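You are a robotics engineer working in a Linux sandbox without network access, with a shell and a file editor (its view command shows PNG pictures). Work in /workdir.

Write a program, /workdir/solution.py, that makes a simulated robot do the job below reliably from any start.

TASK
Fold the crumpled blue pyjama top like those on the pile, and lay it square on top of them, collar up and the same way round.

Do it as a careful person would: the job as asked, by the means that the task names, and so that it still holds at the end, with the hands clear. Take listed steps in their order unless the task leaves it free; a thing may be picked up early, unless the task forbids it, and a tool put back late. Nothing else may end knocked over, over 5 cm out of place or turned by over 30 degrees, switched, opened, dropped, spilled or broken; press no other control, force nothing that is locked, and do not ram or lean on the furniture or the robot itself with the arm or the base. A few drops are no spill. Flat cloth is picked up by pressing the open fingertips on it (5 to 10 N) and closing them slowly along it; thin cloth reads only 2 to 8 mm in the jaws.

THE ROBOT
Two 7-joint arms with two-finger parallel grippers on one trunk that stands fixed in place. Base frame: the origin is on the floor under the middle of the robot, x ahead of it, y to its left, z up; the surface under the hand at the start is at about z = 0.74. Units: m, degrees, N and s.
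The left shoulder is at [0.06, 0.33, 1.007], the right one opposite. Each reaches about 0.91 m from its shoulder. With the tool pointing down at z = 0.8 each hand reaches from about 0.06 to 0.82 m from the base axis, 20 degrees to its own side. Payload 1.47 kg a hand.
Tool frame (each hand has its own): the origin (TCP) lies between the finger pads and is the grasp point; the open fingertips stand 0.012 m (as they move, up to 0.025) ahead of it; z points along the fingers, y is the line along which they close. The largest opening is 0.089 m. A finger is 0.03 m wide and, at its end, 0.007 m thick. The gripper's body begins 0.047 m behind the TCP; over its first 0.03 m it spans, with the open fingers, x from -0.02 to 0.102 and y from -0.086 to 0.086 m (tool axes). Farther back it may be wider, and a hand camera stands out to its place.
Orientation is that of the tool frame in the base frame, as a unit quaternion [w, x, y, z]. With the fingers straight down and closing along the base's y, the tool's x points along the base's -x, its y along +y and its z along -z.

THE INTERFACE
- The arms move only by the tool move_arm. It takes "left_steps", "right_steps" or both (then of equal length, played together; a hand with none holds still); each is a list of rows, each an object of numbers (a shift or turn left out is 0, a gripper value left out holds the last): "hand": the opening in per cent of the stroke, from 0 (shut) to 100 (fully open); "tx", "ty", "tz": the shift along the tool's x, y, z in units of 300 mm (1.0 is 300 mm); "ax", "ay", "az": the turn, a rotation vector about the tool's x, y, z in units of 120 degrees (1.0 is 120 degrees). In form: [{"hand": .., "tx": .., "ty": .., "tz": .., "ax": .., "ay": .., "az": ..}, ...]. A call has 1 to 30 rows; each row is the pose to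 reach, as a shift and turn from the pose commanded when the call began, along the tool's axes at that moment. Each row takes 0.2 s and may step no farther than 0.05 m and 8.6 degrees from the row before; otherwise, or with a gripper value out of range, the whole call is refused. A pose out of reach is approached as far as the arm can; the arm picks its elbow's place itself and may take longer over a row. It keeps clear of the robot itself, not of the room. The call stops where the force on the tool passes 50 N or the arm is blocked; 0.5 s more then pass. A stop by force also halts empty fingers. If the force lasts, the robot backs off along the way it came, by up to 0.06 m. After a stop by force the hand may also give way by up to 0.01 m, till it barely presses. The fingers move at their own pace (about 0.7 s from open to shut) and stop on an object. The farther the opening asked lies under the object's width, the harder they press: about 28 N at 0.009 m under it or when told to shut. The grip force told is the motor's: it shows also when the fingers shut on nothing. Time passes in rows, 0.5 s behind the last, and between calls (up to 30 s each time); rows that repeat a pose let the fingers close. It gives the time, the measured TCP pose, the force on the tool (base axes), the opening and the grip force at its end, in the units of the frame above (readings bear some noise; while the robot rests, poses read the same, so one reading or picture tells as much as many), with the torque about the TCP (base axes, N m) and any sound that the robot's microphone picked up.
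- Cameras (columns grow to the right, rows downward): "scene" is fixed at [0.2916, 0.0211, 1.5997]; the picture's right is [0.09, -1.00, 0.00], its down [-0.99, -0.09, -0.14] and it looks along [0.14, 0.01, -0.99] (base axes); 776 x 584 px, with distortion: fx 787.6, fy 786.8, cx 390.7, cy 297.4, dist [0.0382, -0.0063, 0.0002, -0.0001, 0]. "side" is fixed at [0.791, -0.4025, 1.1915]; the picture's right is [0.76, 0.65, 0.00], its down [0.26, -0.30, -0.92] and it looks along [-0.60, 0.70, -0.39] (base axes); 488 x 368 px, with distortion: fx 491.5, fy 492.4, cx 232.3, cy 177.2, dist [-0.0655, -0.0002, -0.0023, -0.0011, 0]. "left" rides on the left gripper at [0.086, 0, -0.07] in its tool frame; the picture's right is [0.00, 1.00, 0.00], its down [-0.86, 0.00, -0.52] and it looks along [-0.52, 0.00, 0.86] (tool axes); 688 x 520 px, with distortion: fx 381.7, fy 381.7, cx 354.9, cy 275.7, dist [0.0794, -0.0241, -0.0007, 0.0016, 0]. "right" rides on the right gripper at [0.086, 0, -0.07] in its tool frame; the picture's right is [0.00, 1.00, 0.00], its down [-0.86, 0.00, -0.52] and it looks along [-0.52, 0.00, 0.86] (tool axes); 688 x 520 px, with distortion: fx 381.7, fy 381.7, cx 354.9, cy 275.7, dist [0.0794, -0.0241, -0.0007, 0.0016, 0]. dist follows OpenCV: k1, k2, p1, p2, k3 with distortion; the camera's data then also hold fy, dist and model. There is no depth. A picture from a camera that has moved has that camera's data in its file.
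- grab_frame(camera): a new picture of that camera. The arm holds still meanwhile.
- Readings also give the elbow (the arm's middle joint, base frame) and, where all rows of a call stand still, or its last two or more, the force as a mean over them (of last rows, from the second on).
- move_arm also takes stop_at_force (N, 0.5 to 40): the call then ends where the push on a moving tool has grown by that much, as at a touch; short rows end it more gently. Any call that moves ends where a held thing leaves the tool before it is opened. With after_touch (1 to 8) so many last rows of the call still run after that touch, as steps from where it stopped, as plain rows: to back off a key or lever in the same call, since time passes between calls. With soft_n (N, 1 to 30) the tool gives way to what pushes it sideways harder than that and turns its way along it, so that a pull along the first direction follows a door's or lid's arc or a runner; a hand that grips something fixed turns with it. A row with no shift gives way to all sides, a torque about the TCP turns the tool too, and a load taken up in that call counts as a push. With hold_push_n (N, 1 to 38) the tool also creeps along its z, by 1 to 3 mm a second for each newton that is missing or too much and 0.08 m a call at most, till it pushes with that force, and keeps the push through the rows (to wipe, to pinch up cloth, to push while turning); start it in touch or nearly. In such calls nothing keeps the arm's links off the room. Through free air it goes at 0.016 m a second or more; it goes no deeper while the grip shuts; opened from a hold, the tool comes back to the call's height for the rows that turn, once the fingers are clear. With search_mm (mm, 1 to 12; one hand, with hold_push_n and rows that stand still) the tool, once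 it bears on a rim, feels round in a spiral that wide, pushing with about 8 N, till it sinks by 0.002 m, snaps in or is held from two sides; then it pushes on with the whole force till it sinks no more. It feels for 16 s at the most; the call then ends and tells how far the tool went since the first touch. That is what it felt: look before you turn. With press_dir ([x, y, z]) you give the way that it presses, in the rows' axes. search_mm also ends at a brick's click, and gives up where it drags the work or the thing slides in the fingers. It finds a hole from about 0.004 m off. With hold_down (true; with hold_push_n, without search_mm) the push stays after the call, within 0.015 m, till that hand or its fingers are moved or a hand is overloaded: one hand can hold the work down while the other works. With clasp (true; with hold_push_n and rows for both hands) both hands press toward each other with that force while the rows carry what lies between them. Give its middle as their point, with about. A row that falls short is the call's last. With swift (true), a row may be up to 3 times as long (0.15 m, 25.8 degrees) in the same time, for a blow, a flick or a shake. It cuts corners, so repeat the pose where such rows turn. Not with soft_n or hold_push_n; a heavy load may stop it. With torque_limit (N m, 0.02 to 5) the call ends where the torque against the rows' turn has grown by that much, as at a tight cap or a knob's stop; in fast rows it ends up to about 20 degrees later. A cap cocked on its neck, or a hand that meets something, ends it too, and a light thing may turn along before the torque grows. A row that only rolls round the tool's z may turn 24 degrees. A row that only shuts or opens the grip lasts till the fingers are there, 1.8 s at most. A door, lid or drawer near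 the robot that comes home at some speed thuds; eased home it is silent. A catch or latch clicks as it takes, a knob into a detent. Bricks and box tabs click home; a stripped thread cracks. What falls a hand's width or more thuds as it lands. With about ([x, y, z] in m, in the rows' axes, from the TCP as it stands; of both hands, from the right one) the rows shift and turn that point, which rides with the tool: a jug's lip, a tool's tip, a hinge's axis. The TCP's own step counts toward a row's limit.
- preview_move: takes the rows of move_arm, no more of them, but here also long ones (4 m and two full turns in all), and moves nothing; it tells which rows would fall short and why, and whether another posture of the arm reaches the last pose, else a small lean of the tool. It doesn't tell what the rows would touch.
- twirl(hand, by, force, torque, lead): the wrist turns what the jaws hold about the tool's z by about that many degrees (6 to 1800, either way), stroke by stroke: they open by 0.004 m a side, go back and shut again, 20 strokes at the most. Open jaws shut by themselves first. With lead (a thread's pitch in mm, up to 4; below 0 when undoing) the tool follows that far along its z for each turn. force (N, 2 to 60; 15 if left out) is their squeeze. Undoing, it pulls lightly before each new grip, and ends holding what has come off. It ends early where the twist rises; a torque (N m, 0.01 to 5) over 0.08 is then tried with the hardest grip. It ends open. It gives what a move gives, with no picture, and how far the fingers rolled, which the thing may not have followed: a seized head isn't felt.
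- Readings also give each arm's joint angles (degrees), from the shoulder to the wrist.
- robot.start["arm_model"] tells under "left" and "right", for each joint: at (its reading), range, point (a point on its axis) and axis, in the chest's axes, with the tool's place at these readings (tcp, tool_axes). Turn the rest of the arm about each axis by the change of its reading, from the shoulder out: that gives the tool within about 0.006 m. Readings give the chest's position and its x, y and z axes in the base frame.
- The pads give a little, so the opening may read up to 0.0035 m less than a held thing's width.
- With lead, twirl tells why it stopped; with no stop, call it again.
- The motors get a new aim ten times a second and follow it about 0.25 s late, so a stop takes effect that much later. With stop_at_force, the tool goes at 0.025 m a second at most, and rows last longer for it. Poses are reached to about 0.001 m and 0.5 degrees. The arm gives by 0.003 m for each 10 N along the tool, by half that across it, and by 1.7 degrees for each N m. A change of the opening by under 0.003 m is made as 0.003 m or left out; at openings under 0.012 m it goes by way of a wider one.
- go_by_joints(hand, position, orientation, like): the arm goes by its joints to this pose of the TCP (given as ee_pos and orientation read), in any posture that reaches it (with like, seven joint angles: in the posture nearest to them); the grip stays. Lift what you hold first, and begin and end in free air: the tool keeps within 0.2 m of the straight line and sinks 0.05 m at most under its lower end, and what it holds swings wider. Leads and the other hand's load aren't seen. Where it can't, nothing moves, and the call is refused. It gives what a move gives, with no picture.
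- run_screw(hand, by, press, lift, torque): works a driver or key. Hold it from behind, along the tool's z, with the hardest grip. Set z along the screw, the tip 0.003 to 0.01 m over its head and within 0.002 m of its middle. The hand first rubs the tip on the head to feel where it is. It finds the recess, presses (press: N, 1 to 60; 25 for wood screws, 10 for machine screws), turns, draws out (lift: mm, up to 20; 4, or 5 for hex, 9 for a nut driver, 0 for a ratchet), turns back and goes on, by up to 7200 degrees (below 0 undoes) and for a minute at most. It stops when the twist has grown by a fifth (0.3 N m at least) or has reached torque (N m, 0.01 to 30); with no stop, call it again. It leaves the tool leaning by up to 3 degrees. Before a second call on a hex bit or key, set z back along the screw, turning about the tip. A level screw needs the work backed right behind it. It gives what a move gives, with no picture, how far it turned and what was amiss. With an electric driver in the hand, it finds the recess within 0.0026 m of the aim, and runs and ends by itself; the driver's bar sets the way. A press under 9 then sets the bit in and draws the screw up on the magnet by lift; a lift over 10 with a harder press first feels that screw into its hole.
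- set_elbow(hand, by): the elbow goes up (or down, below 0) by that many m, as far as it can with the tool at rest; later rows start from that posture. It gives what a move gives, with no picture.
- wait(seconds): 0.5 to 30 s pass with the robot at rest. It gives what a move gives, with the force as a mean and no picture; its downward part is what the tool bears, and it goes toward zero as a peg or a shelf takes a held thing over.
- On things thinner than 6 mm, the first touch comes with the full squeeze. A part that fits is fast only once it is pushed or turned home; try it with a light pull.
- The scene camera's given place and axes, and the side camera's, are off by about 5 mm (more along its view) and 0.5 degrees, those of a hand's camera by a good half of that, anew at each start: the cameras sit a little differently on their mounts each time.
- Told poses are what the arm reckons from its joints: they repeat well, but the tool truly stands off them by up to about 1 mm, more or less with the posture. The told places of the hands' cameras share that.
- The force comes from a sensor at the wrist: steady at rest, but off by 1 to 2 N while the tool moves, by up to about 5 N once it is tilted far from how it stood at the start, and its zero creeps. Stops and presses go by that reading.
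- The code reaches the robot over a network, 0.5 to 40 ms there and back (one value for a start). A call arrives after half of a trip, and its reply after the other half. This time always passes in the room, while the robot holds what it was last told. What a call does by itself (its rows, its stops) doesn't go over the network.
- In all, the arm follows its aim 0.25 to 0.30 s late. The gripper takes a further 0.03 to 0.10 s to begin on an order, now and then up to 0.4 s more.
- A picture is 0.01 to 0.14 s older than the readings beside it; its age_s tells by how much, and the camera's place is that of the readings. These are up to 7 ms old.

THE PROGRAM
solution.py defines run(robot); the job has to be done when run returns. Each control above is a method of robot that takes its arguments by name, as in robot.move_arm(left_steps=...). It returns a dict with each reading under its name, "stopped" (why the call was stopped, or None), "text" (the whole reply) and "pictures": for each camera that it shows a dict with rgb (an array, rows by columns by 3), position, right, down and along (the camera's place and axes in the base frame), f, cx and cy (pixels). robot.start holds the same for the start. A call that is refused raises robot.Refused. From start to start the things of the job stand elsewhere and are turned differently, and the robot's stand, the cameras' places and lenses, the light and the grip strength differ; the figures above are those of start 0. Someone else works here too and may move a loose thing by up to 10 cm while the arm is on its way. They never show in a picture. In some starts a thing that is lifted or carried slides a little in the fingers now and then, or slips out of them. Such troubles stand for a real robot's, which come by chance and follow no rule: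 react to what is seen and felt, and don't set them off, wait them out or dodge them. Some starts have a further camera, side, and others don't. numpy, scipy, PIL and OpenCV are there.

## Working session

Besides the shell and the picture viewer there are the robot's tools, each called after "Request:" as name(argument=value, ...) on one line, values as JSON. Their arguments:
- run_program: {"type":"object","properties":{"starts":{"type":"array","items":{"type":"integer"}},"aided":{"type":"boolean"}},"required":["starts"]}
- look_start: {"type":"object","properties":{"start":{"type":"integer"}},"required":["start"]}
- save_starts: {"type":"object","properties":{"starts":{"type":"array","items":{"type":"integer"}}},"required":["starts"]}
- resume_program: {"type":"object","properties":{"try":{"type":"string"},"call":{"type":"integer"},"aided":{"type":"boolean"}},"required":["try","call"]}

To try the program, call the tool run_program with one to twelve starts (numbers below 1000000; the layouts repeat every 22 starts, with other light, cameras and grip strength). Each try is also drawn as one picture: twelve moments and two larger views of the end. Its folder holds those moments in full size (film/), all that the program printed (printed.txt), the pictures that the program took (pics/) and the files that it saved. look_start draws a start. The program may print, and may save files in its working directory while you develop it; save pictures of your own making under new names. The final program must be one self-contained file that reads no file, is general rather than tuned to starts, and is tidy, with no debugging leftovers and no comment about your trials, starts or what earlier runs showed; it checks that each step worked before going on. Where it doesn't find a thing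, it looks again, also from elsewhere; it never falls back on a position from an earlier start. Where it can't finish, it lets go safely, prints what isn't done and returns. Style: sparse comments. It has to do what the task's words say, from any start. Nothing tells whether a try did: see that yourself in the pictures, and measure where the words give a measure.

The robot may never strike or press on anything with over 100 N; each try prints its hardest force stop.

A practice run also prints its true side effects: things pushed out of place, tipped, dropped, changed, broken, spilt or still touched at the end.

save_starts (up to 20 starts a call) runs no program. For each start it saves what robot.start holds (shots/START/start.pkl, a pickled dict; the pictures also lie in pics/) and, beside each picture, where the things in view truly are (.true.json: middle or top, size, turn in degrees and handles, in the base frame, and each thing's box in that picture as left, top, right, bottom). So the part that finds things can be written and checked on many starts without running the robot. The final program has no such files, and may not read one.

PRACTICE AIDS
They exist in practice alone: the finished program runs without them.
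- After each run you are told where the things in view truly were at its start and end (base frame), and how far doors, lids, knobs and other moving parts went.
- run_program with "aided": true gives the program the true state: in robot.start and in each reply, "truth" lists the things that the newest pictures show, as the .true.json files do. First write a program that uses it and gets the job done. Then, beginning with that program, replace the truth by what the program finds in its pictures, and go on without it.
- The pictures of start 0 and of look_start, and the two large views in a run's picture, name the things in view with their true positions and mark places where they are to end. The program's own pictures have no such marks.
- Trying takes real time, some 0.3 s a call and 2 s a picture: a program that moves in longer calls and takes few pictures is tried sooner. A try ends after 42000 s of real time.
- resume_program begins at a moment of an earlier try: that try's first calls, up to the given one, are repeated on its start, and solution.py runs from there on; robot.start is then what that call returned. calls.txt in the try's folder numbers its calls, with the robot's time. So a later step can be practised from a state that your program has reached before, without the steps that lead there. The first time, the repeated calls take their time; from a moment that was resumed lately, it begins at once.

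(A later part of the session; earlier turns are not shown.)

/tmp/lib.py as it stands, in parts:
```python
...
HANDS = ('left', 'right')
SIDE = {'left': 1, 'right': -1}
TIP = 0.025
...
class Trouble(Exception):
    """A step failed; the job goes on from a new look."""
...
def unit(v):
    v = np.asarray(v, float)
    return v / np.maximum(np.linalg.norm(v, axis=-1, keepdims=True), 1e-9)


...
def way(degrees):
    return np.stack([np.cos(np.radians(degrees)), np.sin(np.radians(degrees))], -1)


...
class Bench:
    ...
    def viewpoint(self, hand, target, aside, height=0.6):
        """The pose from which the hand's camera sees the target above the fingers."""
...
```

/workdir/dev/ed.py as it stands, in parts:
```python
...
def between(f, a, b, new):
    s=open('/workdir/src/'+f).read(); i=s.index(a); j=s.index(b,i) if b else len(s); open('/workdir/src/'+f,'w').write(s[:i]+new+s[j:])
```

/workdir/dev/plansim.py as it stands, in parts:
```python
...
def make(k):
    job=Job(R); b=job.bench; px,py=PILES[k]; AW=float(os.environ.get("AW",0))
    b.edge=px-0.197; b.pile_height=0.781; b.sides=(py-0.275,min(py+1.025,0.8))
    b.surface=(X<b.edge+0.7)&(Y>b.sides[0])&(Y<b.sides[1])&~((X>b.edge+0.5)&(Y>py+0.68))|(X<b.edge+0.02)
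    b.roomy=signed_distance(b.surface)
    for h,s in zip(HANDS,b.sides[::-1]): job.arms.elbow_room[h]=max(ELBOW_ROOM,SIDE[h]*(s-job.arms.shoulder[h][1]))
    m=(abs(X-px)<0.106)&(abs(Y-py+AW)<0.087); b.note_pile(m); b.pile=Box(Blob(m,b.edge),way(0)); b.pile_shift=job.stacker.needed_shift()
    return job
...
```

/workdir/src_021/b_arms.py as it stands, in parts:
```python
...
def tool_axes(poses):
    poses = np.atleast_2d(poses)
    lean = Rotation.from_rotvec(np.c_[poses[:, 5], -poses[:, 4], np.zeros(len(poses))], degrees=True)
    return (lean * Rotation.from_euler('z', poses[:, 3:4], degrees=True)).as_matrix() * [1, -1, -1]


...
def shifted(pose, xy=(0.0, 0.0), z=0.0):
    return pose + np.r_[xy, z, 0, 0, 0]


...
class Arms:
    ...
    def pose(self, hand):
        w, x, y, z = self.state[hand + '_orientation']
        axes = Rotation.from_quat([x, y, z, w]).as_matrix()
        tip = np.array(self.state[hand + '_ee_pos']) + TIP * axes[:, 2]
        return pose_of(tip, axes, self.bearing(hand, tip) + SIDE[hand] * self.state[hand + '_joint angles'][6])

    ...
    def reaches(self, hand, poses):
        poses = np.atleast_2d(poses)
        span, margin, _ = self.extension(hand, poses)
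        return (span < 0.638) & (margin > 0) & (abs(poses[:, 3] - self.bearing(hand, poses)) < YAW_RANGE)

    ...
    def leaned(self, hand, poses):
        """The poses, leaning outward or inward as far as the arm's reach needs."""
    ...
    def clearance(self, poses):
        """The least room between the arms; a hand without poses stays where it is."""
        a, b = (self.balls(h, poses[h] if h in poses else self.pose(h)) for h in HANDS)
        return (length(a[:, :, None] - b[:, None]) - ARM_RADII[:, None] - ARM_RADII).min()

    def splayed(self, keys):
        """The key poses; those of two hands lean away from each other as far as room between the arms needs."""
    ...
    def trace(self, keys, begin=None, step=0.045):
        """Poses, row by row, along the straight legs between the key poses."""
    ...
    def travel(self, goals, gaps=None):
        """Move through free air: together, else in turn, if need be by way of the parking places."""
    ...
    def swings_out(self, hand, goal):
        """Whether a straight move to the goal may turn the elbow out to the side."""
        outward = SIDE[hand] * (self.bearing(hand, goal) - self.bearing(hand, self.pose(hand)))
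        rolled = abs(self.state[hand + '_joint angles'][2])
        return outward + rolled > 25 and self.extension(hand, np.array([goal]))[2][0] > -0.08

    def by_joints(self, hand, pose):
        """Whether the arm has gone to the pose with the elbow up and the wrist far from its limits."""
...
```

```bash
cd /workdir; cat src/g_spread*; cat src/d_shirt*
```

```text
# ---------------------------------------------------------------- spreading

NEARLY_FLAT = 0.112
HEM, CUFFS = (('hem', 1), ('hem', -1)), (('cuff', 1), ('cuff', -1))
SIDES = {side: (('hem', side), ('cuff', side)) for side in (1, -1)}
# For each pair of corners that the top can hang from: the way up, the chance that it then comes to lie flat,
# and how far its corners are spoilt after that.
Hold = collections.namedtuple('Hold', 'upward flat spoils')
HOLDS = {SIDES[1]: Hold(way(-7), 0.85, dict.fromkeys(SIDES[1], 0.4)),
         SIDES[-1]: Hold(way(187), 0.85, dict.fromkeys(SIDES[-1], 0.4)),
         HEM: Hold(way(-90), 0.6, dict.fromkeys(HEM + CUFFS, 0.4)),
         CUFFS: Hold(way(90), 0.0, dict.fromkeys(CUFFS, 2.5))}
HELD_AT = {'hem': np.array([0.132, -0.184]), 'cuff': np.array([0.207, 0.108])}
STEP_COST, TURNING_COST, FLAW_COST = 12, 5, {'hem': 14, 'cuff': 10}
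STRIP = np.array([[0.23, 0], [0.03, 0.08], [-0.23, 0.05], [-0.23, -0.05], [0.03, -0.08]])
PULLS = (0.0, 0.06, 0.12, 0.18)
TIP_INSET, EDGE_INSET = 0.022, 0.013
NECK_RIM = FINE_RIM[(abs(FINE_RIM[:, 0]) < 0.1) & (FINE_RIM[:, 1] > 0)]
HEM_RIM = FINE_RIM[(abs(FINE_RIM[:, 0]) < 0.07) & (FINE_RIM[:, 1] < 0)]


def spot_inside(blob, tip, inward, closing=None, inset=TIP_INSET, **more):
    """A spot just inside a tip of the cloth, and on the table."""
    depths = np.arange(inset, 0.1, 0.003)
    points = tip + depths[:, None] * inward
    good = (points[:, 0] > blob.brink + 0.02) & (sample(blob.distance, points) < -0.008)
    return Spot(points[np.argmax(good)], inward, inward if closing is None else closing, **more)


def pulling(distance):
    return 15 * distance + (distance > 0)


def carrying(arms, bench, left, right):
    """A rough cost of taking the folded top at these points and turning it to the pile's way."""
    twist = wrap(heading(across(bench.pile.axis)) - heading(left - right))
    return arms.pair_strain(left, right) + arms.crowding(left, right) + twisting(twist) + excess(abs(twist) - 92, 6)


def opposite(names):
    return tuple((kind, -side) for kind, side in names)


def turned_over(names):
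    """The hold by which the same corners are known once the top lies on its other face."""
    return opposite(names) if opposite(names) in HOLDS else names


def held_points(names):
    return np.array([HELD_AT[kind] * [side, 1] for kind, side in names])


def hang_from(held, upward):
    return Hang(held, folded(PATTERN, upward, (held @ upward).max() + 0.04), upward)


class Outlook:
    """For each placement of the spread top: what the rest of the job is likely to cost."""

    def __init__(self, arms, bench, hands):
        self.arms, self.bench = arms, bench
        self.place = place = Placements(bench)
        self.folding = self.folding_strain(place)
        lays, picks, lines, holds = {}, {}, {}, {}
        for names, hold in HOLDS.items():
            costs = hands.lay_costs(hang_from(held_points(names), hold.upward), place)
            points, hanging = self.corner_picks(place, names)
            for order in (1, -1):
                pair = names[::order]
                holds[pair], lays[pair] = names, costs[HANDS[::order]]
                picks[pair] = arms.pair_strain(*points[::order]) + hanging
                lines[pair] = TURNS + heading(np.subtract(*held_points(pair)))
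        self.onward = {state: np.full(len(place.turn), 80.0) for state in itertools.product(HOLDS, (0, 1))}
        for _ in range(4):
            best = {(pair, down): (lays[pair] + self.rest(names, down, HOLDS[names].flat)).reshape(-1, len(TURNS)).min(0)
                    for pair, names in holds.items() for down in (0, 1)}
            steps = {}
            for pair, down in best:
                cost = np.min([(best[laid, face] + twisting(lines[laid] - lines[pair][:, None])).min(1)
                               for laid, face in ((pair, down), (opposite(pair), 1 - down))], 0)
                steps[pair, down] = STEP_COST + picks[pair] + np.resize(cost, len(place.turn))
            self.onward = {(names, down): np.min(
                [steps[pair, down] + sum(FLAW_COST[n[0]] * HOLDS[names].spoils.get(n, 0) for n in pair) for pair in holds], 0)
                for names, down in self.onward}

    def rest(self, names, down, flat):
        """The cost after a hold, given the chances that the top then lies face down and flat."""
        face_up, face_down = self.onward[names, 0], self.onward[names, 1]
        return (1 - down) * face_up + down * (flat * np.minimum(self.folding, face_down) + (1 - flat) * face_down)

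    def two_hands(self, picks, goals=None):
        """The strain of two hands pinching at a pair of points and going on to another, whichever hand takes which."""
        def strain(order):
            onward = 0 if goals is None else self.arms.pair_strain(*goals[::order], self.bench.height)
            return self.arms.pair_strain(*picks[::order]) + 0.5 * onward
        return np.minimum(strain(1), strain(-1))

    def one_hand(self, picks, goals):
        return np.minimum(*(self.arms.strain(h, picks) + 0.5 * self.arms.strain(h, goals, self.bench.height)
                            for h in HANDS))

    def nearness(self, shape):
        reach = np.minimum(*(self.arms.strain(h, self.place(shape)) for h in HANDS)).clip(0, 6).max(0)
        return reach + excess(length(self.place.centre - self.bench.workplace), 0.08)

    def corner_picks(self, place, names):
        """Where the corners of a flat top are pinched, and a cost if they hang over the brink or lie by the pile."""
        points = place(held_points(names) * 1.05)
        hanging = np.maximum(self.bench.edge + 0.025 - points[..., 0], 0)
        points[..., 0] += hanging
        return points, self.bench.pile_strain(points) + sum(
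            excess(part, 0.008 if kind == 'hem' else 0.025) for part, (kind, _) in zip(hanging, names))

    def folding_strain(self, place):
        def pair(half, along):
            return place([[half, along], [-half, along]])
        cost = np.min([self.two_hands(pair(0.064, -0.195), pair(0.064, 0.15 - pull)) + pulling(pull)
                       + self.bench.crease_strain(pair(0.09, -0.02 - pull))
                       + np.minimum(carrying(self.arms, self.bench, *pair(0.068, -pull))
                                    + self.bench.lane_strain(np.vstack([pair(0.09, -pull), pair(0.09, 0.21 - pull)])),
                                    STEP_COST + TURNING_COST + self.two_hands(pair(0.068, -pull)).clip(0, 20))
                       + 50 * (pair(0.064, -0.16 - pull)[..., 0].min(0) < 0.23) for pull in PULLS], 0)
        cost += self.bench.pile_strain(place([[0.07, -0.195], [0, -0.195], [-0.07, -0.195]]))
        cost += 0.25 * np.minimum(*(self.arms.crowding(*pair(half, -0.195)) for half in (0.064, -0.064)))
        for side, names in SIDES.items():
            (picks, hanging), goals = self.corner_picks(place, names), place([[side * 0.03, -0.19], [-side * 0.02, 0.11]])
            cost += hanging + np.minimum(self.two_hands(picks, goals), 8 + self.one_hand(picks, goals).sum(0))
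        collar_end = np.vstack([pair(0.16, 0.175), pair(0.05, COLLAR_LINE)])
        return cost + excess(self.bench.edge - 0.005 - collar_end[..., 0].min(0), 0.007)


def hem_doubled(fit):
    """Whether the whole hem is turned up; it opens only when it hangs free."""
    hem = np.array([[x, HEM_LINE] for x in (-0.13, 0, 0.13)])
    return fit.missing(hem).min() > 0.035 or all(fit.crease_distance(p) > 0.02 and fit.doubled(p) for p in hem)


def roughness(fit):
    """The cost of folding the top as it lies; tucked sleeves and a turned-up hem end inside the bundle."""
    hem, cuffs = (fit.missing([CORNERS[n][0] for n in names]) for names in (HEM, CUFFS))
    return (excess(hem - 0.02, 0.008).sum() + excess(cuffs - 0.025, 0.011).sum() + excess(fit.error - 0.6, 0.08)
            + excess(fit.missing(HEM_RIM).max() - 0.012, 0.007) + excess(fit.missing(NECK_RIM).max() - 0.008, 0.0015))


class Spreader:
    """Works on the top till it lies flat, face down and within reach."""

    def __init__(self, arms, bench, hands):
        self.arms, self.bench, self.hands = arms, bench, hands
        self.moves, self.misses = [], 0
        self.chance = np.random.default_rng(0)

    def corner_spot(self, fit, name, upward):
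        """The spot at a corner, the point of the pattern that is then held, and how far the corner is spoilt."""
        corner, inward = CORNERS[name]
        creased = abs(fit.crease_distance(corner)) < 0.04
        tucked = name[0] == 'cuff' and not creased and fit.missing(corner)[0] > 0.025
        if tucked:
            inward = np.array([-0.8 * name[1], -0.6])
        guess = fit.place(corner)
        way_in = unit(fit.place(corner + 0.03 * inward) - guess)
        tip = fit.blob.corner(guess, way_in, 0.08 if tucked else 0.045)
        if creased:
            spot = spot_inside(fit.blob, tip, fit.blob.inward(tip))
            return spot, corner + 0.04 * inward, 2
        if name[0] == 'hem':
            spot = spot_inside(fit.blob, tip, way_in, unit(guess - fit.place(corner - 0.02 * upward)), care=0.6)
        else:
            spot = spot_inside(fit.blob, tip, way_in)
        held = fit.own(spot.point + 0.012 * way_in)
        if fit.crease_distance(corner) > 0:
            held = mirrored(held, fit.normal, fit.offset)
        if name[0] == 'hem':
            sharp = any(length(point - tip) < 0.02 and angle < 115 for point, _, angle in fit.blob.tips())
            held += (0.8 if sharp else 0.3) * (held_points([name])[0] - held)
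        short = length(spot.point - guess) - TIP_INSET
        return spot, held, np.clip((short - 0.012) / 0.03, 0.4 * self.hands.just_held(spot.point), 1)

    def plan_hold(self, outlook, fit, names):
        """Hang the top from two of its corners and lay it out."""
        inside = [CORNERS[n][0] + 0.02 * CORNERS[n][1] for n in names]
        if any(fit.doubled(p) and abs(fit.crease_distance(p)) > 0.04 for p in inside) or (names != CUFFS and hem_doubled(fit)):
            return None
        hold, front = HOLDS[names], fit.front_chance()
        spots, held, flaws = zip(*(self.corner_spot(fit, n, hold.upward) for n in names))
        hang, flat = hang_from(np.array(held), hold.upward), hold.flat * (1 - 0.45 * max(flaws))
        plan = self.hands.plan_lay(spots, outlook.place, [(hang, outlook.rest(names, 1 - front, flat)),
                                                          (hang.flipped(), outlook.rest(turned_over(names), front, flat))])
        spoilt = sum(FLAW_COST[kind] * flaw for (kind, _), flaw in zip(names, flaws))
        return plan and plan._replace(cost=STEP_COST + plan.cost + spoilt + 4 * self.moves[-4:].count(names))

    def plan_pair(self, outlook, blob, tips):
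        """Hang the cloth from two tips of which nothing more is known."""
        spots = [spot_inside(blob, tip, blob.inward(tip), thickness=0.007) for tip in tips]
        half, depth = (0.23, 0.33) if length(tips[0] - tips[1]) > 0.36 else (0.21, 0.43)
        shape = np.array([[half, 0], [0.15, -depth], [-0.15, -depth], [-half, 0]]) + [0, 0.11]
        later = outlook.nearness(shape) + 0.5 * outlook.rest(CUFFS, 0.5, 0)
        return self.hands.plan_lay(spots, outlook.place, [(Hang(shape[[0, 3]], shape, way(90)), later)])

    def plan_edge(self, outlook, blob):
        """Hang the cloth from a straight edge that may be its hem."""
        tips = blob.apex_edge(0.24, 0.315)
        if tips is None:
            return None
        spots = [spot_inside(blob, tip, blob.inward(tip), thickness=0.007) for tip in tips]
        hang = hang_from(held_points(HEM), HOLDS[HEM].upward)
        return self.hands.plan_lay(spots, outlook.place, [(h, outlook.rest(HEM, 0.5, 0.3)) for h in (hang, hang.flipped())])

    def plan_strip(self, outlook, blob, tip):
        """Hang the cloth from one tip and draw it out long."""
        later = outlook.two_hands(outlook.place([[0.23, 0], [-0.19, 0]])) + 0.5 * outlook.nearness(STRIP)
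        spot = spot_inside(blob, tip, blob.inward(tip), thickness=0.007)
        return self.hands.plan_lay([spot], outlook.place, [(Hang(STRIP[:1], STRIP, way(0)), later)])

    def untangle(self, outlook, blob):
        """For a top whose lie isn't understood: draw it out from a fresh tip, then hang it from both ends."""
        ends, before = blob.ends(), self.moves[-1] if self.moves else None
        if before not in (None, 'ends', 'edge') and length(ends[1] - ends[0]) > (0.3 if before == 'strip' else 0.4):
            plan = self.plan_pair(outlook, blob, ends)
            if plan:
                return 'ends', plan
        tips = [tip for tip, _, _ in blob.tips()] + list(ends)
        doubt = min(0.02 * len(self.moves), 0.4)
        tips.sort(key=lambda tip: 0.1 * self.hands.just_held(tip)
                  - length(tip - blob.centre) * self.chance.uniform(1 - doubt, 1))
        for tip in tips + list(blob.outline[::20]):
            plan = self.plan_strip(outlook, blob, tip)
            if plan:
                return 'strip', plan
        raise GiveUp('no part of the top is within reach')

    def next_move(self, blob, foldable):
        """The kind of step that is due, with its plan or, for folding, the fit."""
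        outlook, fit, folding = Outlook(self.arms, self.bench, self.hands), Fit.flat(blob), np.inf
        if blob.area < NEARLY_FLAT or fit.error > 1.4 or fit.worst > 0.09:
            fit = Fit.creased(blob)
            if fit.error > 0.7 or fit.worst > 0.06 or not fit.agrees():
                plan = self.moves[-1:] == ['ends'] and self.plan_edge(outlook, blob)
                return ('edge', plan) if plan else self.untangle(outlook, blob)
        elif blob.motif is None and foldable(fit):
            folding = roughness(fit) + outlook.folding_strain(lambda points: fit.place(points)[:, None])[0] - 6 * self.misses
            self.misses += 1
        plans = [(names, plan) for names in HOLDS if (plan := self.plan_hold(outlook, fit, names))]
        if folding < min([90] + [plan.cost for _, plan in plans]):
            return 'fold', fit
        return min(plans, key=lambda pair: pair[1].cost) if plans else self.untangle(outlook, blob)

    def spread(self, foldable):
        self.misses = 0
        while True:
            kind, plan = self.next_move(self.bench.look(), foldable)
            self.moves.append(kind)
            if kind == 'fold':
                return plan
            self.hands.attempt(self.hands.lay, plan)


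# ---------------------------------------------------------------- the top's pattern

HALF_PATTERN = np.array([[0, -0.208], [0.155, -0.208], [0.157, 0.046], [0.196, 0.038], [0.241, 0.113],
                         [0.19, 0.148], [0.14, 0.175], [0.05, 0.215], [0, 0.205]])
PATTERN = np.vstack([HALF_PATTERN, HALF_PATTERN[-2:0:-1] * [-1, 1]])
PATTERN_RIM = resample(PATTERN, 0.025)
FINE_RIM = resample(PATTERN, 0.008)
HEM_LINE, COLLAR_LINE = HALF_PATTERN[:, 1].min(), HALF_PATTERN[:, 1].max()
MOTIF = np.array([0.0, 0.076])
CORNERS = {(name, side): (HALF_PATTERN[corner] * [side, 1], unit(np.multiply(inward, [side, 1])))
           for side in (1, -1) for name, corner, inward in (('hem', 1, (-1, 1)), ('cuff', 4, (-1, -0.15)))}
UNFOLDED = 1.0


def pattern_layer():
    mask = np.zeros((501, 501), np.uint8)
    cv2.fillPoly(mask, [np.int32(np.round((PATTERN / CELL + 250) * 16))], 1, shift=4)
    return signed_distance(mask)


PATTERN_DISTANCE = pattern_layer()


def pattern_distance(points):
    cells = points / CELL + 250
    return ndimage.map_coordinates(PATTERN_DISTANCE, [cells[..., 1], cells[..., 0]], order=1, mode='nearest')


def mirrored(points, normal, offset):
    return points - 2 * (dot(points, normal) - offset)[..., None] * normal


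def folded(points, normal, offset):
    return points - 2 * np.maximum(dot(points, normal) - offset, 0)[..., None] * normal


def loss(errors):
    return np.log1p((errors / 0.008) ** 2).mean(-1)


def best_guess(misfits, guesses):
    """Robust least squares from several guesses at once."""
    steps = np.array([0.002, 0.002, 0.6, 0.6, 0.002])
    for _ in range(20):
        errors = misfits(guesses)
        slopes = np.stack([misfits(guesses + s) - errors for s in np.diag(steps)], -1)
        weighted = (slopes / (1 + (errors[..., None] / 0.008) ** 2)).transpose(0, 2, 1)
        change = np.linalg.solve(weighted @ slopes + 1e-6 * np.eye(5), weighted @ errors[..., None])
        guesses = guesses - change[..., 0] * steps
    errors = misfits(guesses)
    best = np.argmin(loss(errors))
    return guesses[best], errors[best]


def rim_misfits(guesses, blob, rim):
    """For rows of x, y, turn, heading and offset of a crease: how far the rim lies outside the silhouette."""
    rim = guesses[:, None, :2] + turned(folded(rim, way(guesses[:, 3:4]), guesses[:, 4:5]), guesses[:, 2:3])
    hanging = np.maximum(blob.brink + 0.006 - rim[..., 0], 0)
    rim[..., 0] += hanging
    outside = sample(blob.distance, rim)
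    free = np.where(guesses[:, 4:5] > UNFOLDED / 2, 0.09, 0.03)
    return np.where(hanging > 0, np.maximum(outside, 0), outside) + 0.25 * np.maximum(hanging - free, 0)


def misfits(guesses, blob, outline):
    """How far the pattern lies outside the silhouette, and the outline off the pattern's."""
    normal, offset = way(guesses[:, 3:4]), guesses[:, 4:5]
    points = turned(outline - guesses[:, None, :2], -guesses[:, 2:3])
    layers = np.minimum(pattern_distance(points), pattern_distance(mirrored(points, normal, offset)))
    apart = np.maximum(layers, dot(points, normal) - offset)
    return np.c_[np.maximum(rim_misfits(guesses, blob, PATTERN_RIM), 0),
                 np.where(outline[:, 0] < blob.brink + 0.008, np.maximum(apart, 0), apart)]


class Fit:
    """The pattern, flat or folded once, laid over a silhouette."""

    def __init__(self, blob, guess, errors):
        self.blob, self.guess = blob, guess
        self.centre, self.turn, self.normal, self.offset = guess[:2], guess[2], way(guess[3]), guess[4]
        self.error, self.worst = loss(errors), abs(errors).max()

    @classmethod
    def search(cls, blob, guesses):
        outline, guesses = resample(blob.outline, 0.018), np.array(guesses, float)
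        guesses = guesses[np.argsort(loss(misfits(guesses, blob, outline[::2])))[:40]]
        return cls(blob, *best_guess(lambda g: misfits(g, blob, outline), guesses))

    @classmethod
    def flat(cls, blob):
        return cls.search(blob, [[*blob.centre, turn, 0, UNFOLDED] for turn in range(0, 360, 15)])

    @classmethod
    def creased(cls, blob):
        grid = np.stack(np.meshgrid(*[np.arange(-0.25, 0.25, 0.015)] * 2), -1).reshape(-1, 2)
        cloth = grid[pattern_distance(grid) < 0]
        guesses = []
        for crease, offset in itertools.product(range(-90, 270, 15), np.arange(0, 0.2, 0.03)):
            normal = way(crease)
            points = folded(cloth, normal, offset)
            twice = pattern_distance(mirrored(cloth, normal, offset)) < 0
            middle = np.average(points, 0, 1 / (1 + twice))
            guesses += [[*(blob.centre - turned(middle, turn)), turn, crease, offset] for turn in range(0, 360, 15)]
        return cls.search(blob, guesses)

    def followed(self, blob, crease, normal):
        """The flat fit, moved along with the part of the outline that a fold has left as it was."""
        outline = resample(self.blob.outline, 0.008)
        rim = self.own(outline[((outline - crease) @ normal < -0.025) & (outline[:, 0] > blob.brink + 0.008)])
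        return Fit(blob, *best_guess(lambda g: rim_misfits(g, blob, rim), self.guess[None]))

    def place(self, points):
        return self.centre + turned(folded(np.asarray(points, float), self.normal, self.offset), self.turn)

    def own(self, points):
        return turned(points - self.centre, -self.turn)

    def missing(self, points):
        return rim_misfits(self.guess[None], self.blob, np.atleast_2d(points))[0]

    def crease_distance(self, point):
        """How far the point lies in the part that is turned over."""
        return point @ self.normal - self.offset

    def doubled(self, point):
        return pattern_distance(mirrored(point, self.normal, self.offset)[None])[0] < 0.015

    def front_chance(self):
        """The chance that the part which isn't turned over lies front up."""
        shows = 1.0 if self.blob.motif is not None else 0.3 if self.doubled(MOTIF) else 0.0
        return 0.5 - (shows - 0.5) * np.clip(self.crease_distance(MOTIF) / 0.025, -1, 1)

    def agrees(self):
        return self.blob.motif is None or length(self.blob.motif - self.place(MOTIF)) < 0.06
```

```bash
cd /workdir; cat dev/plansim.py; cat dev/ed.py; cat dev/debug.py | head -150; ls dev
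```

```text
"""Planner-only run: ideal outcomes of each hold, exact plans for every step."""
import sys,pickle,time,json,os
os.environ['OMP_NUM_THREADS']='1';os.environ['OPENBLAS_NUM_THREADS']='1'
sys.path.insert(0,'/tmp')
from lib import *
cv2.setNumThreads(1)
PILES=[(.45,-.315),(.55,-.065),(.5,-.365),(.4,-.365),(.55,-.315),(.55,-.265),(.5,-.365),(.6,-.215),(.5,-.365),(.6,-.665),(.4,-.365),(.6,-.065),(.7,-.115),(.4,-.365),(.6,-.115),(.55,-.415),(.6,-.365),(.55,-.315),(.55,-.315),(.5,-.265),(.45,-.515),(.55,-.615)]
X,Y=np.meshgrid(MAP_X,MAP_Y,indexing='ij'); P=np.stack([X,Y],-1)
class R:
    start=pickle.load(open('/workdir/shots/0/start.pkl','rb'))
def poly(p):
    m=np.zeros(X.shape,np.uint8); cv2.fillPoly(m,[np.int32(np.round(to_cells(p)*16))],1,shift=4); return m>0
def make(k):
    job=Job(R); b=job.bench; px,py=PILES[k]; AW=float(os.environ.get("AW",0))
    b.edge=px-0.197; b.pile_height=0.781; b.sides=(py-0.275,min(py+1.025,0.8))
    b.surface=(X<b.edge+0.7)&(Y>b.sides[0])&(Y<b.sides[1])&~((X>b.edge+0.5)&(Y>py+0.68))|(X<b.edge+0.02)
    b.roomy=signed_distance(b.surface)
    for h,s in zip(HANDS,b.sides[::-1]): job.arms.elbow_room[h]=max(ELBOW_ROOM,SIDE[h]*(s-job.arms.shoulder[h][1]))
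    m=(abs(X-px)<0.106)&(abs(Y-py+AW)<0.087); b.note_pile(m); b.pile=Box(Blob(m,b.edge),way(0)); b.pile_shift=job.stacker.needed_shift()
    return job
def blob_of(job,c,t,front,kind,tuck=0.045):
    own=turned(P-c,-t); d=pattern_distance(own)<0
    if kind=='C': d=(d|(pattern_distance(mirrored(own,way(90),0.1))<0))&(own[...,1]<0.1)
    if kind=='H': d&=abs(own[...,0])+0.15*(own[...,1]-0.113)<0.241-tuck
    b=Blob(d&(X>job.bench.edge),job.bench.edge)
    if front and kind!='C': b.motif=c+turned(MOTIF,t)
    return b
def pose_after(job,plan,hang,c0):
    t=[heading(plan.onward)-heading(h.upward) for h in (hang,hang.flipped())]
    return t
def r(v): return np.round(v,2).tolist()
def folds(job,c,t,say):
    b=blob_of(job,c,t,False,'S'); fit=Fit.flat(b); hw=(job.bench.fold_size()[1]+TAPER)/2; out=[]
    for side in (1,-1):
        origin,upper=fit.place(np.c_[side*hw,[HEM_LINE,COLLAR_LINE]]); normal=-side*across(unit(upper-origin))
        spots=job.folder.flap_spots(fit,origin,normal,0.02); p=job.hands.plan_fold(spots,origin+SIDE_BULGE*normal,normal,0.015)
        out.append(f's{p.cost:.0f}' if p and p.cost<10 else 'side ONE '+str([q and round(q.cost,1) for q in (job.hands.plan_fold([s],origin,normal,0.015) for s in spots)]))
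    ax=way(fit.turn+90); crease=fit.place([0,-0.002]); p=job.folder.plan_half(fit.place([0,HEM_LINE]),ax,0.161,crease)
    if not p: return out+['NO HALF']
    k=p.keys['left']; pull=(k[0][:2]-k[1][:2])@ax if len(k)==7 else 0
    off=lambda p: max(abs(wrap(q[3]-heading(ax)-90,180)) for q in p.poses.values())
    out.append(f'half {p.cost:.0f}/{off(p):.0f} pull {pull:.2f}')
    m=crease-pull*ax; bl=Blob(poly([m+a*ax+s*across(ax) for a,s in ((-0.007,0.09),(0.217,0.09),(0.217,-0.09),(-0.007,-0.09))]),job.bench.edge)
    bx=Box(bl,ax); B=job.bench
    if B.pile_shift and B.lane_strain(bx.corners())<3:
        out.append(f'fetch {B.pile_shift:.2f}'); B.note_pile(np.roll(B.pile_mask,round(B.pile_shift/CELL),1)); B.pile=Box(Blob(B.pile_mask,B.edge),way(0)); B.pile_shift=job.stacker.needed_shift()
    try: q=job.stacker.next_step(bx); out.append(f"{'carry' if length(q.centre-B.pile.centre)<0.03 else 'TURN'} {q.cost:.0f}/{off(q):.0f}")
    except Trouble: out.append('NO CARRY')
    return out
def run(k,front,noise=0.0,seed=0,say=print):
    rng=np.random.default_rng(seed); job=make(k); sp=job.spreader; b=job.bench; o=Outlook(job.arms,b,job.hands)
    c=b.workplace; strip=Blob(poly(c+turned(STRIP,60)),b.edge); p=sp.plan_pair(o,strip,strip.ends())
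    t=heading(p.onward)-90; c=np.mean([e[:2] for e in p.ends.values()],0)-0.1*p.onward; kind='C'; txt=[f'L{k} f{front} C{r(c)}@{t+90:.0f}']
    job.hands.released=[e[:2] for e in p.ends.values()]
    for n in range(8):
        c=c+rng.normal(0,0.012*noise,2); t+=rng.normal(0,3*noise)
        names,p=sp.next_move(blob_of(job,c,t,front,kind),job.folder.foldable); sp.moves.append(names)
        if names=='fold': say(' '.join(txt),'|',*folds(job,c,t,say),flush=True); return
        if names not in HOLDS: txt.append('UNTANGLE'); break
        own={h:turned(s.point-c,-t) for h,s in p.spots.items()}; e={h:v[:2] for h,v in p.ends.items()}
        up=HOLDS[names].upward; flip=np.sign(across(up)@(own['left']-own['right']))!=np.sign(across(p.onward)@(e['left']-e['right']))
        m=np.array([-1 if flip else 1,1]); t=heading(p.onward)-heading(up*m); c=(e['left']+e['right'])/2-turned(held_points(names).mean(0)*m,t)
        front^=int(flip); kind='H' if names==HEM else 'C' if names==CUFFS else 'S'; job.hands.released=list(e.values())
        txt.append(f"-{p.cost:.0f}-> {kind}{'fu' if front else 'dn'}{r(c)}@{wrap(t+90):.0f}")
    say(' '.join(txt),'| FAILED',flush=True)
WHY=collections.Counter()
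def explain():
    inner=Hands.plan_move; feas=Hands.feasible
    def fe(self,poses,keys):
        ok=feas(self,poses,keys)
        if not ok:
            over={h:shifted(p,z=0.11) for h,p in poses.items()}; rows=self.arms.trace({h:[p,*keys[h]] for h,p in poses.items()},over); n=len(next(iter(rows.values())))
            for h,p in rows.items():
                sp,mg,_=self.arms.extension(h,p); yaw=abs(p[:,3]-self.arms.bearing(h,p))
                for name,bad in (('span',sp>=0.638),('cramp',mg<=0),('yaw',yaw>=YAW_RANGE)):
                    if bad.any(): WHY[f'{h[0]} {name} z{p[bad][0,2]:.1f}']+=1
                if not self.over_pile(p): WHY[h[0]+' pile']+=1
            idle={h:self.arms.parked(h) for h in HANDS if h not in poses}
            if self.arms.clearance({**idle,**rows})<=0.012:
                i=int(np.argmin([self.arms.clearance({**idle,**{h:p[i:i+1] for h,p in rows.items()}}) for i in range(n)])); WHY[f'clash {i/n:.1f}']+=1
        return ok
    def pm(self,spots,places,turn,drag,depths,*a):
        WHY.clear(); p=inner(self,spots,places,turn,drag,depths,*a)
        if WHY or p: print('     try',{h[0]:(r(s.point),r(places[h])) for h,s in spots.items()},f'turn {turn:.0f} drag {heading(drag):.0f}',p and round(float(p.cost),1),dict(WHY))
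        return p
    Hands.plan_move=pm; Hands.feasible=fe
    ph=Spreader.plan_hold
    def hold(self,o,fit,names):
        p=ph(self,o,fit,names); print('  hold',names,p and round(float(p.cost),1)); return p
    Spreader.plan_hold=hold
if __name__=='__main__':
    if os.environ.get('WHY'): explain()
    for k in map(int,sys.argv[1].split(',')):
        for front in (0,1): run(k,front,float(sys.argv[2]) if len(sys.argv)>2 else 0,int(sys.argv[3]) if len(sys.argv)>3 else 0)
def sub(f, a, b):
    s=open('/workdir/src/'+f).read(); assert s.count(a)==1,(f,a,s.count(a)); open('/workdir/src/'+f,'w').write(s.replace(a,b))
def between(f, a, b, new):
    s=open('/workdir/src/'+f).read(); i=s.index(a); j=s.index(b,i) if b else len(s); open('/workdir/src/'+f,'w').write(s[:i]+new+s[j:])


# ================================================================ development only
import time as _time
import traceback as _traceback
_T0 = _time.time()
_LAST = {'n': 0, 'truth': {}, 'dir': '.'}


def note(*a):
    with open(_LAST['dir'] + '/log.txt', 'a') as f:
        print(*a, file=f)


def r3(v, n=3):
    return np.round(np.asarray(v, float), n).tolist()


class Spy:
    def __init__(self, robot):
        self.r, self.start, self.Refused, self.calls, self.t = robot, robot.start, robot.Refused, 0, 0
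        self.keep(robot.start)

    def keep(self, s):
        for t in s.get('truth') or []:
            _LAST['truth'][t['name']] = t

    def __getattr__(self, name):
        def call(**kw):
            try:
                s = getattr(self.r, name)(**kw)
            except self.Refused as e:
                note('   REFUSED', name, e)
                raise
            self.calls += 1
            self.keep(s)
            self.t = s.get('time_s', self.t)
            if name != 'grab_frame':
                hs = [h for h in HANDS if h + '_steps' in kw or kw.get('hand') == h]
                n = len(kw.get(hs[0] + '_steps', []))
                note(f"   #{self.calls} {self.t:.1f}s r{_time.time() - _T0:.0f} {name[:4]}{n}", *(
                    f"{h[0].upper()} {r3(s[h + '_ee_pos'])} F{r3(s[h + '_ft_force'], 1)} g{s[h + '_finger_gap'] * 1000:.1f} q{[int(v) for v in s[h + '_joint angles']]}" for h in hs),
                    'STOP ' + s['stopped'] if s['stopped'] else '')
                extra = [l[:160] for l in s['text'].split('\n') if l and not l.startswith(('left_', 'right_', 'chest', 'time_s', 'left joints', 'right joints', 'truth', 'stopped', 'stops so far'))]
                if extra:
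                    note('      ', extra)
            return s
        return call


def truth_blue():
    return _LAST['truth'].get('blue pyjama top')


def colour(view):
    return np.dstack([view.layer(lambda c: c[..., k].astype(np.float32)) for k in (2, 1, 0)]).astype(np.uint8)


def save_map(im, tag, centre=None):
    _LAST['n'] += 1
    if centre is not None:
        c = int(np.clip(to_cells(centre)[0], 230, im.shape[1] - 230))
        im = im[10:450, c - 230:c + 230]
    cv2.imwrite(f"{_LAST['dir']}/m{_LAST['n']:02d}_{tag}.png", im[::-1, ::-1])


def spy_on(cls, name, after=None, before=None):
    inner = getattr(cls, name)

    def outer(self, *a, **kw):
        if before:
            before(self, *a, **kw)
        out = inner(self, *a, **kw)
        if after:
            after(self, out, *a, **kw)
        return out
    setattr(cls, name, outer)


def _found(self, out, pictures, measure, z, name):
    view, blob = out
    _LAST['view'], _LAST['blob'] = view, blob
    t = truth_blue()
    note(f'FOUND {name} pics {len(view.pictures)} z {z:.3f} area {blob.area:.4f} centre', r3(blob.centre), 'long', r3(length(np.diff(blob.ends(), axis=0))))
    im = colour(view)
    _LAST['im'] = im.copy()
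    if t and name != 'pile':
        note('   truth', {k: v for k, v in t.items() if k not in ('name', 'box')})
    save_map(im, name[:4], blob.centre)
    np.savez_compressed(f"{_LAST['dir']}/m{_LAST['n']:02d}.npz", mask=blob.mask)


def _fitted(self, out, blob, guess, errors):
    note(f'FIT n{len(errors)} motif {blob.motif is not None} err {self.error:.2f} worst {self.worst:.3f} centre', r3(self.centre), f'turn {self.turn:.1f} crease {heading(self.normal):.0f} offset {self.offset:.3f}')
    _LAST['fit'] = self


def _boxed(self, out, blob, axis):
    note(f'BOX centre {r3(self.centre)} axis {heading(self.axis):.1f} w {self.width:.3f} l {self.length:.3f} fill {self.fill:.2f} spill {self.spill:.3f}')


def short(poses):
    return ' '.join(f"{h[0].upper()}({p[0]:.3f},{p[1]:.3f} {p[3]:.0f} {p[4]:.0f},{p[5]:.0f})" for h, p in sorted(poses.items()))


def _planned(self, plan, *a, **kw):
    note('ACT cost', round(float(plan.cost), 1), _LAST.pop('kind', ''), short(plan.poses), '->', short(plan.ends or {h: k[-1] for h, k in plan.keys.items()}), 'top ' + short({h: k[-1] for h, k in plan.keys.items()}) + f' wrench {wrench(plan):.0f}' if plan.ends and len(plan.ends) == 2 and len(plan.keys['left']) == 5 else '', f'on {heading(plan.onward):.0f} keys {len(next(iter(plan.keys.values())))} r{_time.time() - _T0:.0f}')
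    im = _LAST['im'].copy()
    fit = _LAST.pop('fit', None)
    if fit:
        cv2.polylines(im, [np.int32(to_cells(fit.place(resample(PATTERN, 0.004))))], True, (0, 255, 255), 1)
    for h, p in plan.poses.items():
        col = (0, 0, 255) if h == 'left' else (0, 255, 0)
        for s in (1, -1):
            f = p[:2] + s * across(way(p[3])) * plan.spots[h].opening / 2
            cv2.polylines(im, [np.int32(to_cells([f - 0.015 * way(p[3]), f + 0.015 * way(p[3])]))], False, col, 2)
        path = [p] + list(plan.keys[h]) + ([plan.ends[h]] if plan.ends else [])
        cv2.polylines(im, [np.int32(to_cells(np.array(path)[:, :2]))], False, col, 1)
    save_map(im, 'act', _LAST['blob'].centre)


def _surveyed(self, out):
    note('SURVEY edge', r3(self.edge), 'height', r3(self.height, 4), 'pile', r3(self.pile_height, 4), _LAST['truth'].get('folded green pyjama top'))
    save_map(np.uint8(self.clear < 0) * 200, 'clear')


spy_on(Bench, 'find', _found)
spy_on(Bench, 'survey', _surveyed)
spy_on(Fit, '__init__', _fitted)
spy_on(Box, '__init__', _boxed)
spy_on(Hands, 'carry', before=_planned)
spy_on(Hands, 'fold', before=_planned)
spy_on(Spreader, 'untangle', lambda self, out, o, blob: _LAST.pop('fit', None))
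spy_on(Spreader, 'next_move', lambda self, out, *a: _LAST.update(kind=out[0] if isinstance(out[0], str) else '+'.join(k + str(s) for k, s in out[0])))
spy_on(Spreader, 'plan_hold', lambda self, out, o, fit, names: note('   hold', names, 'front', round(float(fit.front_chance()), 2), out and round(float(out.cost), 1), 'flaws', [_LAST.get('flaws', {}).get(n) for n in names]))
spy_on(Folder, 'foldable', lambda self, out, fit: note('READY foldable', out, 'rough', r3(roughness(fit), 1), 'corners', r3(fit.missing([c for c, _ in CORNERS.values()])), 'neck', r3(fit.missing(NECK_RIM).max()), 'hem', r3(fit.missing(HEM_RIM).max())))
spy_on(Hands, 'set_down', before=lambda self: note('SET DOWN', _traceback.format_exc().strip().split('\n')[-1]))
spy_on(Stacker, 'shape_fault', lambda self, out, b: note('   shape fault', r3(out, 2)))
spy_on(Stacker, 'place_fault', lambda self, out, t: note('   place fault', r3(out, 2), 'off', r3(self.bench.pile.own(t.centre)), r3(wrap(heading(t.axis) - heading(self.bench.pile.axis)), 1),
       'out', r3((abs(self.bench.pile.own(t.blob.outline)) - self.bench.fold_size() / 2).max(0)), 'in', r3((self.bench.fold_size() / 2 - abs(self.bench.pile.own(t.corners()))).max(0)),
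       'motif', t.blob.motif is not None and r3(t.own(t.blob.motif) - [t.length / 2 - COLLAR_LINE + MOTIF[1], 0])))
spy_on(Spreader, 'corner_spot', lambda self, out, fit, name, up: _LAST.setdefault('flaws', {}).update({name: round(float(out[2]), 1)}))
spy_on(Stacker, 'slide', lambda self, out, c, s, lean: note('SLID', r3(c), r3(s)))
spy_on(Stacker, 'needed_shift', lambda self, out: note('SHIFT', r3(out)))
spy_on(Stacker, 'return_pile', lambda self, out: note('RETURNED', _LAST['truth'].get('folded green pyjama top'), _LAST['truth'].get('folded yellow pyjama top')))
_run = run


def run(robot):
    spy = Spy(robot)
ab.py
acts.py
base.py
brief.py
crop.py
data.py
debug.py
e1.py
e2.py
ed.py
elb2.py
elbows.py
ends.py
ids.py
ids0.py
kin.py
lg.sh
looks.py
maps.py
mock.py
ms.py
placed.py
plansim.py
prim.py
r1.py
r2.py
r3.py
rs.py
runmock.py
sheet.py
show.py
stages.py
t_cmp.py
t_cmp2.py
t_col.py
t_col2.py
t_crease.py
t_edge.py
t_edge2.py
t_feas.py
t_fit.py
t_fit2.py
t_half.py
t_lay.py
t_motif.py
t_place.py
t_q.py
t_relay.py
t_relay2.py
t_seg.py
t_seg2.py
t_sides.py
t_stack.py
t_survey.py
t_tab.py
t_tab2.py
t_tri.py
tools.py
tr.py
v1.py
x1.py
x2.py
x3.py
```

```bash
cd /workdir; python - <<'E'
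import sys; sys.path.insert(0,'dev')
from ed import *
between('b_arms.py','    def travel(self, goals, gaps=None):','    def parked(self, hand):','''    def travel(self, goals, gaps=None):
        """Move through free air: together, else in turn, if need be after making room."""
        for hand, keys in goals.items():
            if self.elbow_room[hand] < 0.2 and self.swings_out(hand, keys[0]):
                self.by_joints(hand, self.parked(hand))
        least = min(0.006, self.clearance({}) - 0.003)
        middle = np.mean([keys[0][:2] for keys in goals.values()], 0)
        above = {h: [shifted(keys[0], z=0.12), *keys] for h, keys in goals.items()}
        apart = {h: [shifted(keys[0], 0.07 * unit(keys[0][:2] - middle), 0.05), *keys] for h, keys in goals.items()}
        for ahead, goal in itertools.product(self.detours(), (goals, above, apart)):
            for order in ([goal], *([{h: goal[h]} for h in hands] for hands in itertools.permutations(goal))):
                at, moves = {h: self.pose(h) for h in HANDS}, []
                for keys in ahead + order:
                    moves.append(self.trace(keys, at))
                    if self.clearance({**at, **moves[-1]}) <= least:
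                        break
                    at.update({h: rows[-1] for h, rows in moves[-1].items()})
                else:
                    for rows in moves:
                        self.play(rows, gaps)
                    return
        raise Trouble('the arms are in each other\\'s way')

    def detours(self):
        """Moves that make room: none, to the parking places, and there after a step aside."""
        parked = {h: [self.parked(h)] for h in HANDS}
        yield from ([], [parked], *([{h: parked[h]}] for h in HANDS))
        for hand, (angle, far) in itertools.product(HANDS, [(0, 0), *itertools.product(range(0, 360, 45), [0.1])]):
            aside = self.leaned(hand, shifted(self.pose(hand), far * way(angle), 0.14 - far))
            if self.reaches(hand, aside)[0]:
                for hands in (HANDS, HANDS[::-1]):
                    yield [{hand: aside}, *({h: parked[h]} for h in hands)]

''')
E
./build.sh /tmp/lib.py
cat > dev/t_travel.py <<'E'
import sys,time
sys.path.insert(0,'/workdir/dev')
from plansim import *
job=make(0); A=job.arms; B=job.bench
cur={}
A.pose=lambda h: cur[h].copy()
played=[]
def play(rows,gaps=None,**k):
    played.append(rows)
    for h,r in rows.items(): cur[h]=r[-1]
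A.play=play; A.elbow_room=dict.fromkeys(HANDS,0.4)
def test(L,R_,show=False):
    cur.update(left=np.array(L,float),right=np.array(R_,float)); played.clear()
    c=A.clearance({}); m=(cur['left'][:2]+cur['right'][:2])/2
    goals={h:[B.viewpoint(h,(np.clip(m[0],0.45,0.6),m[1]),SIDE[h]*0.135)] for h in HANDS}
    t=time.time()
    try: A.travel(goals); ok=len(played)
    except Trouble: ok=0
    if show: print('clear',round(c,3),'moves',ok,'t',round(time.time()-t,1),[{h[0]:np.round(r[-1][:3],2).tolist() for h,r in p.items()} for p in played])
    return ok,time.time()-t
def tip(p,yaw,lean):
    ax=tool_axes(np.r_[p,yaw,lean])[0]; return np.r_[np.array(p)+TIP*ax[:,2],yaw,lean]
test(tip((0.435,0.2,0.89),-22,(27,18)),tip((0.554,0.242,0.888),-37,(-7,18)),True)
rng=np.random.default_rng(1); res=[]; n=0
while len(res)<int(sys.argv[1]):
    m=np.array([rng.uniform(0.35,0.75),rng.uniform(-0.35,0.35)]); d=way(rng.uniform(-20,200))*rng.uniform(0.06,0.1)
    ps={h:np.r_[m+SIDE[h]*d,0.86,rng.uniform(-130,130),rng.uniform(-30,30,2)] for h in HANDS}
    ps={h:v[0] for h,v in A.splayed(ps).items()}
    if not all(A.reaches(h,p)[0] for h,p in ps.items()): continue
    c=A.clearance({h:p[None] for h,p in ps.items()})
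    if not 0.005<c<0.04: continue
    ok,t=test(ps['left'],ps['right']); res.append((ok,t))
    if not ok: print('FAIL',np.round(ps['left'],2),np.round(ps['right'],2),round(c,3),round(t,1))
print(collections.Counter(r[0] for r in res),max(r[1] for r in res))
E
python dev/t_travel.py 300
```

```text
clear 0.025 moves 4 t 0.1 [{'l': [0.38, 0.28, 0.91]}, {'l': [0.46, 0.35, 1.16]}, {'r': [0.46, -0.35, 1.16]}, {'l': [0.39, 0.36, 1.22], 'r': [0.39, 0.07, 1.22]}]
Counter({1: 256, 2: 43, 4: 1}) 0.10869836807250977
```

```bash
cd /workdir; sed -i 's/d=way(rng.uniform(-20,200))/d=way(rng.choice([0,180])+rng.uniform(-40,40))/' dev/t_travel.py; timeout 500 python dev/t_travel.py 1500; grep "^ACT\|SET DOWN\|^BOX\|fault\|DONE\|SLID\|READY" runs/021_start100/log.txt | cut -c1-220
```

```text
clear 0.025 moves 4 t 0.1 [{'l': [0.38, 0.28, 0.91]}, {'l': [0.46, 0.35, 1.16]}, {'r': [0.46, -0.35, 1.16]}, {'l': [0.39, 0.36, 1.22], 'r': [0.39, 0.07, 1.22]}]
FAIL [ 5.2000e-01  7.0000e-02  8.6000e-01 -1.0507e+02 -1.9920e+01  2.3700e+01] [  0.69   0.14   0.86 128.49  50.5  -20.  ] 0.013 0.3
FAIL [ 8.000e-01 -5.000e-02  8.600e-01 -1.437e+01  5.475e+01  2.092e+01] [ 6.600e-01  5.000e-02  8.600e-01  8.098e+01  4.380e+00 -1.390e+00] 0.015 0.3
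Counter({1: 932, 2: 544, 4: 22, 0: 2}) 0.2788662910461426
BOX centre [0.696, -0.118] axis 1.5 w 0.174 l 0.213 fill 0.96 spill 0.004
ACT cost 0.7 strip L(0.742,0.185 12 0,0) -> L(0.551,0.024 12 10,28)  on -110 keys 4 r136
ACT cost 81.9 ends L(0.636,0.411 -23 0,-0) R(0.537,0.018 -20 0,0) -> L(0.830,0.510 -9 20,-0) R(0.830,0.050 -6 46,5)  on -0 keys 4 r587
ACT cost 145.0 hem1+hem-1 L(0.559,0.379 80 0,0) R(0.580,0.104 95 0,0) -> L(0.914,0.282 45 41,-18) R(0.782,0.054 60 33,-2)  on -30 keys 4 r1096
ACT cost 115.7 hem-1+cuff-1 L(0.525,0.139 -27 0,0) R(0.788,0.053 4 30,2) -> L(0.841,0.339 -112 17,-0) R(0.776,0.061 -81 49,-17)  on -7 keys 4 r1811
READY foldable True rough 7.6 corners [0.008, 0.013, 0.038, 0.001] neck 0.009 hem 0.023
ACT cost 0.8 fold L(0.527,0.367 -68 0,0) R(0.561,0.057 97 0,0) -> L(0.615,0.382 -68 -29,-4) R(0.650,0.068 97 0,3)  on 7 keys 6 r2413
ACT cost 0.5  L(0.544,0.310 -68 0,0) -> L(0.631,0.325 -68 -27,-4)  on 7 keys 6 r2673
ACT cost 3.2  L(0.860,0.351 -25 23,-11) -> L(0.690,0.322 -25 22,-10)  on -175 keys 6 r2905
ACT cost 1.5  L(0.812,0.075 -55 14,-21) -> L(0.726,0.059 -55 23,-18)  on -175 keys 6 r3155
BOX centre [0.675, 0.232] axis 91.3 w 0.136 l 0.410 fill 0.96 spill 0.015
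SET DOWN <run_path>.Trouble: the sides are not folded to the width of the pile
ACT cost 82.3 ends L(0.611,0.412 28 0,0) R(0.714,0.043 22 9,4) -> L(0.830,0.510 12 20,-0) R(0.830,0.050 6 42,10)  on -0 keys 4 r3330
ACT cost 0.6 strip L(0.700,0.426 25 0,0) -> L(0.551,0.024 25 10,28)  on -110 keys 4 r3720
ACT cost 81.9 ends L(0.692,0.392 -22 0,-0) R(0.533,0.028 -10 0,0) -> L(0.830,0.510 2 20,-0) R(0.830,0.050 13 46,5)  on -0 keys 4 r4003
ACT cost 0.6 strip L(0.695,0.136 -55 0,0) -> L(0.551,0.024 -55 10,28)  on -110 keys 4 r4381
ACT cost 82.0 ends L(0.765,0.375 -40 0,-0) R(0.544,0.035 -17 0,0) -> L(0.830,0.510 -7 20,-0) R(0.830,0.050 17 46,5)  on -0 keys 4 r4711
ACT cost 144.7 hem1+hem-1 L(0.558,0.420 88 0,0) R(0.537,0.151 88 0,0) -> L(0.907,0.278 64 37,-11) R(0.784,0.053 64 33,-2)  on -30 keys 4 r5183
ACT cost 115.1 hem-1+cuff-1 L(0.525,0.131 -26 0,0) R(0.781,0.050 20 24,8) -> L(0.842,0.332 -112 17,-1) R(0.777,0.061 -66 47,-14)  on -7 keys 4 r5544
READY foldable True rough 35.9 corners [0.019, 0.003, 0.041, 0.005] neck 0.014 hem 0.034
ACT cost 118.6 hem1+cuff1 L(0.852,0.351 -28 22,-12) R(0.800,0.047 31 26,15) -> L(0.863,0.328 -33 23,-12) R(0.788,0.038 26 21,17)  on -7 keys 4 r6103
READY foldable False rough 20.2 corners [0.025, 0.007, 0.027, 0.003] neck 0.014 hem 0.017
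ACT cost 127.7 hem1+cuff1 L(0.862,0.318 -33 21,-14) R(0.806,0.042 27 27,14) -> L(0.845,0.344 -35 19,-13) R(0.776,0.061 25 22,17)  on -7 keys 4 r6757
READY foldable True rough 1.5 corners [0.025, 0.007, 0.01, 0.008] neck 0.01 hem 0.002
ACT cost 0.8 fold L(0.527,0.389 78 0,0) R(0.527,0.045 93 0,0) -> L(0.615,0.389 78 -30,-2) R(0.616,0.049 93 -8,1)  on 3 keys 6 r7469
ACT cost 0.6  L(0.527,0.343 -72 0,0) -> L(0.615,0.353 -72 -30,-2)  on 3 keys 6 r7870
ACT cost 5.6  L(0.840,0.333 -44 18,-17) R(0.785,0.067 46 21,22) -> L(0.656,0.318 -44 20,-17) R(0.701,0.077 46 23,21)  on -179 keys 6 r8122
SET DOWN <run_path>.GiveUp: time
```

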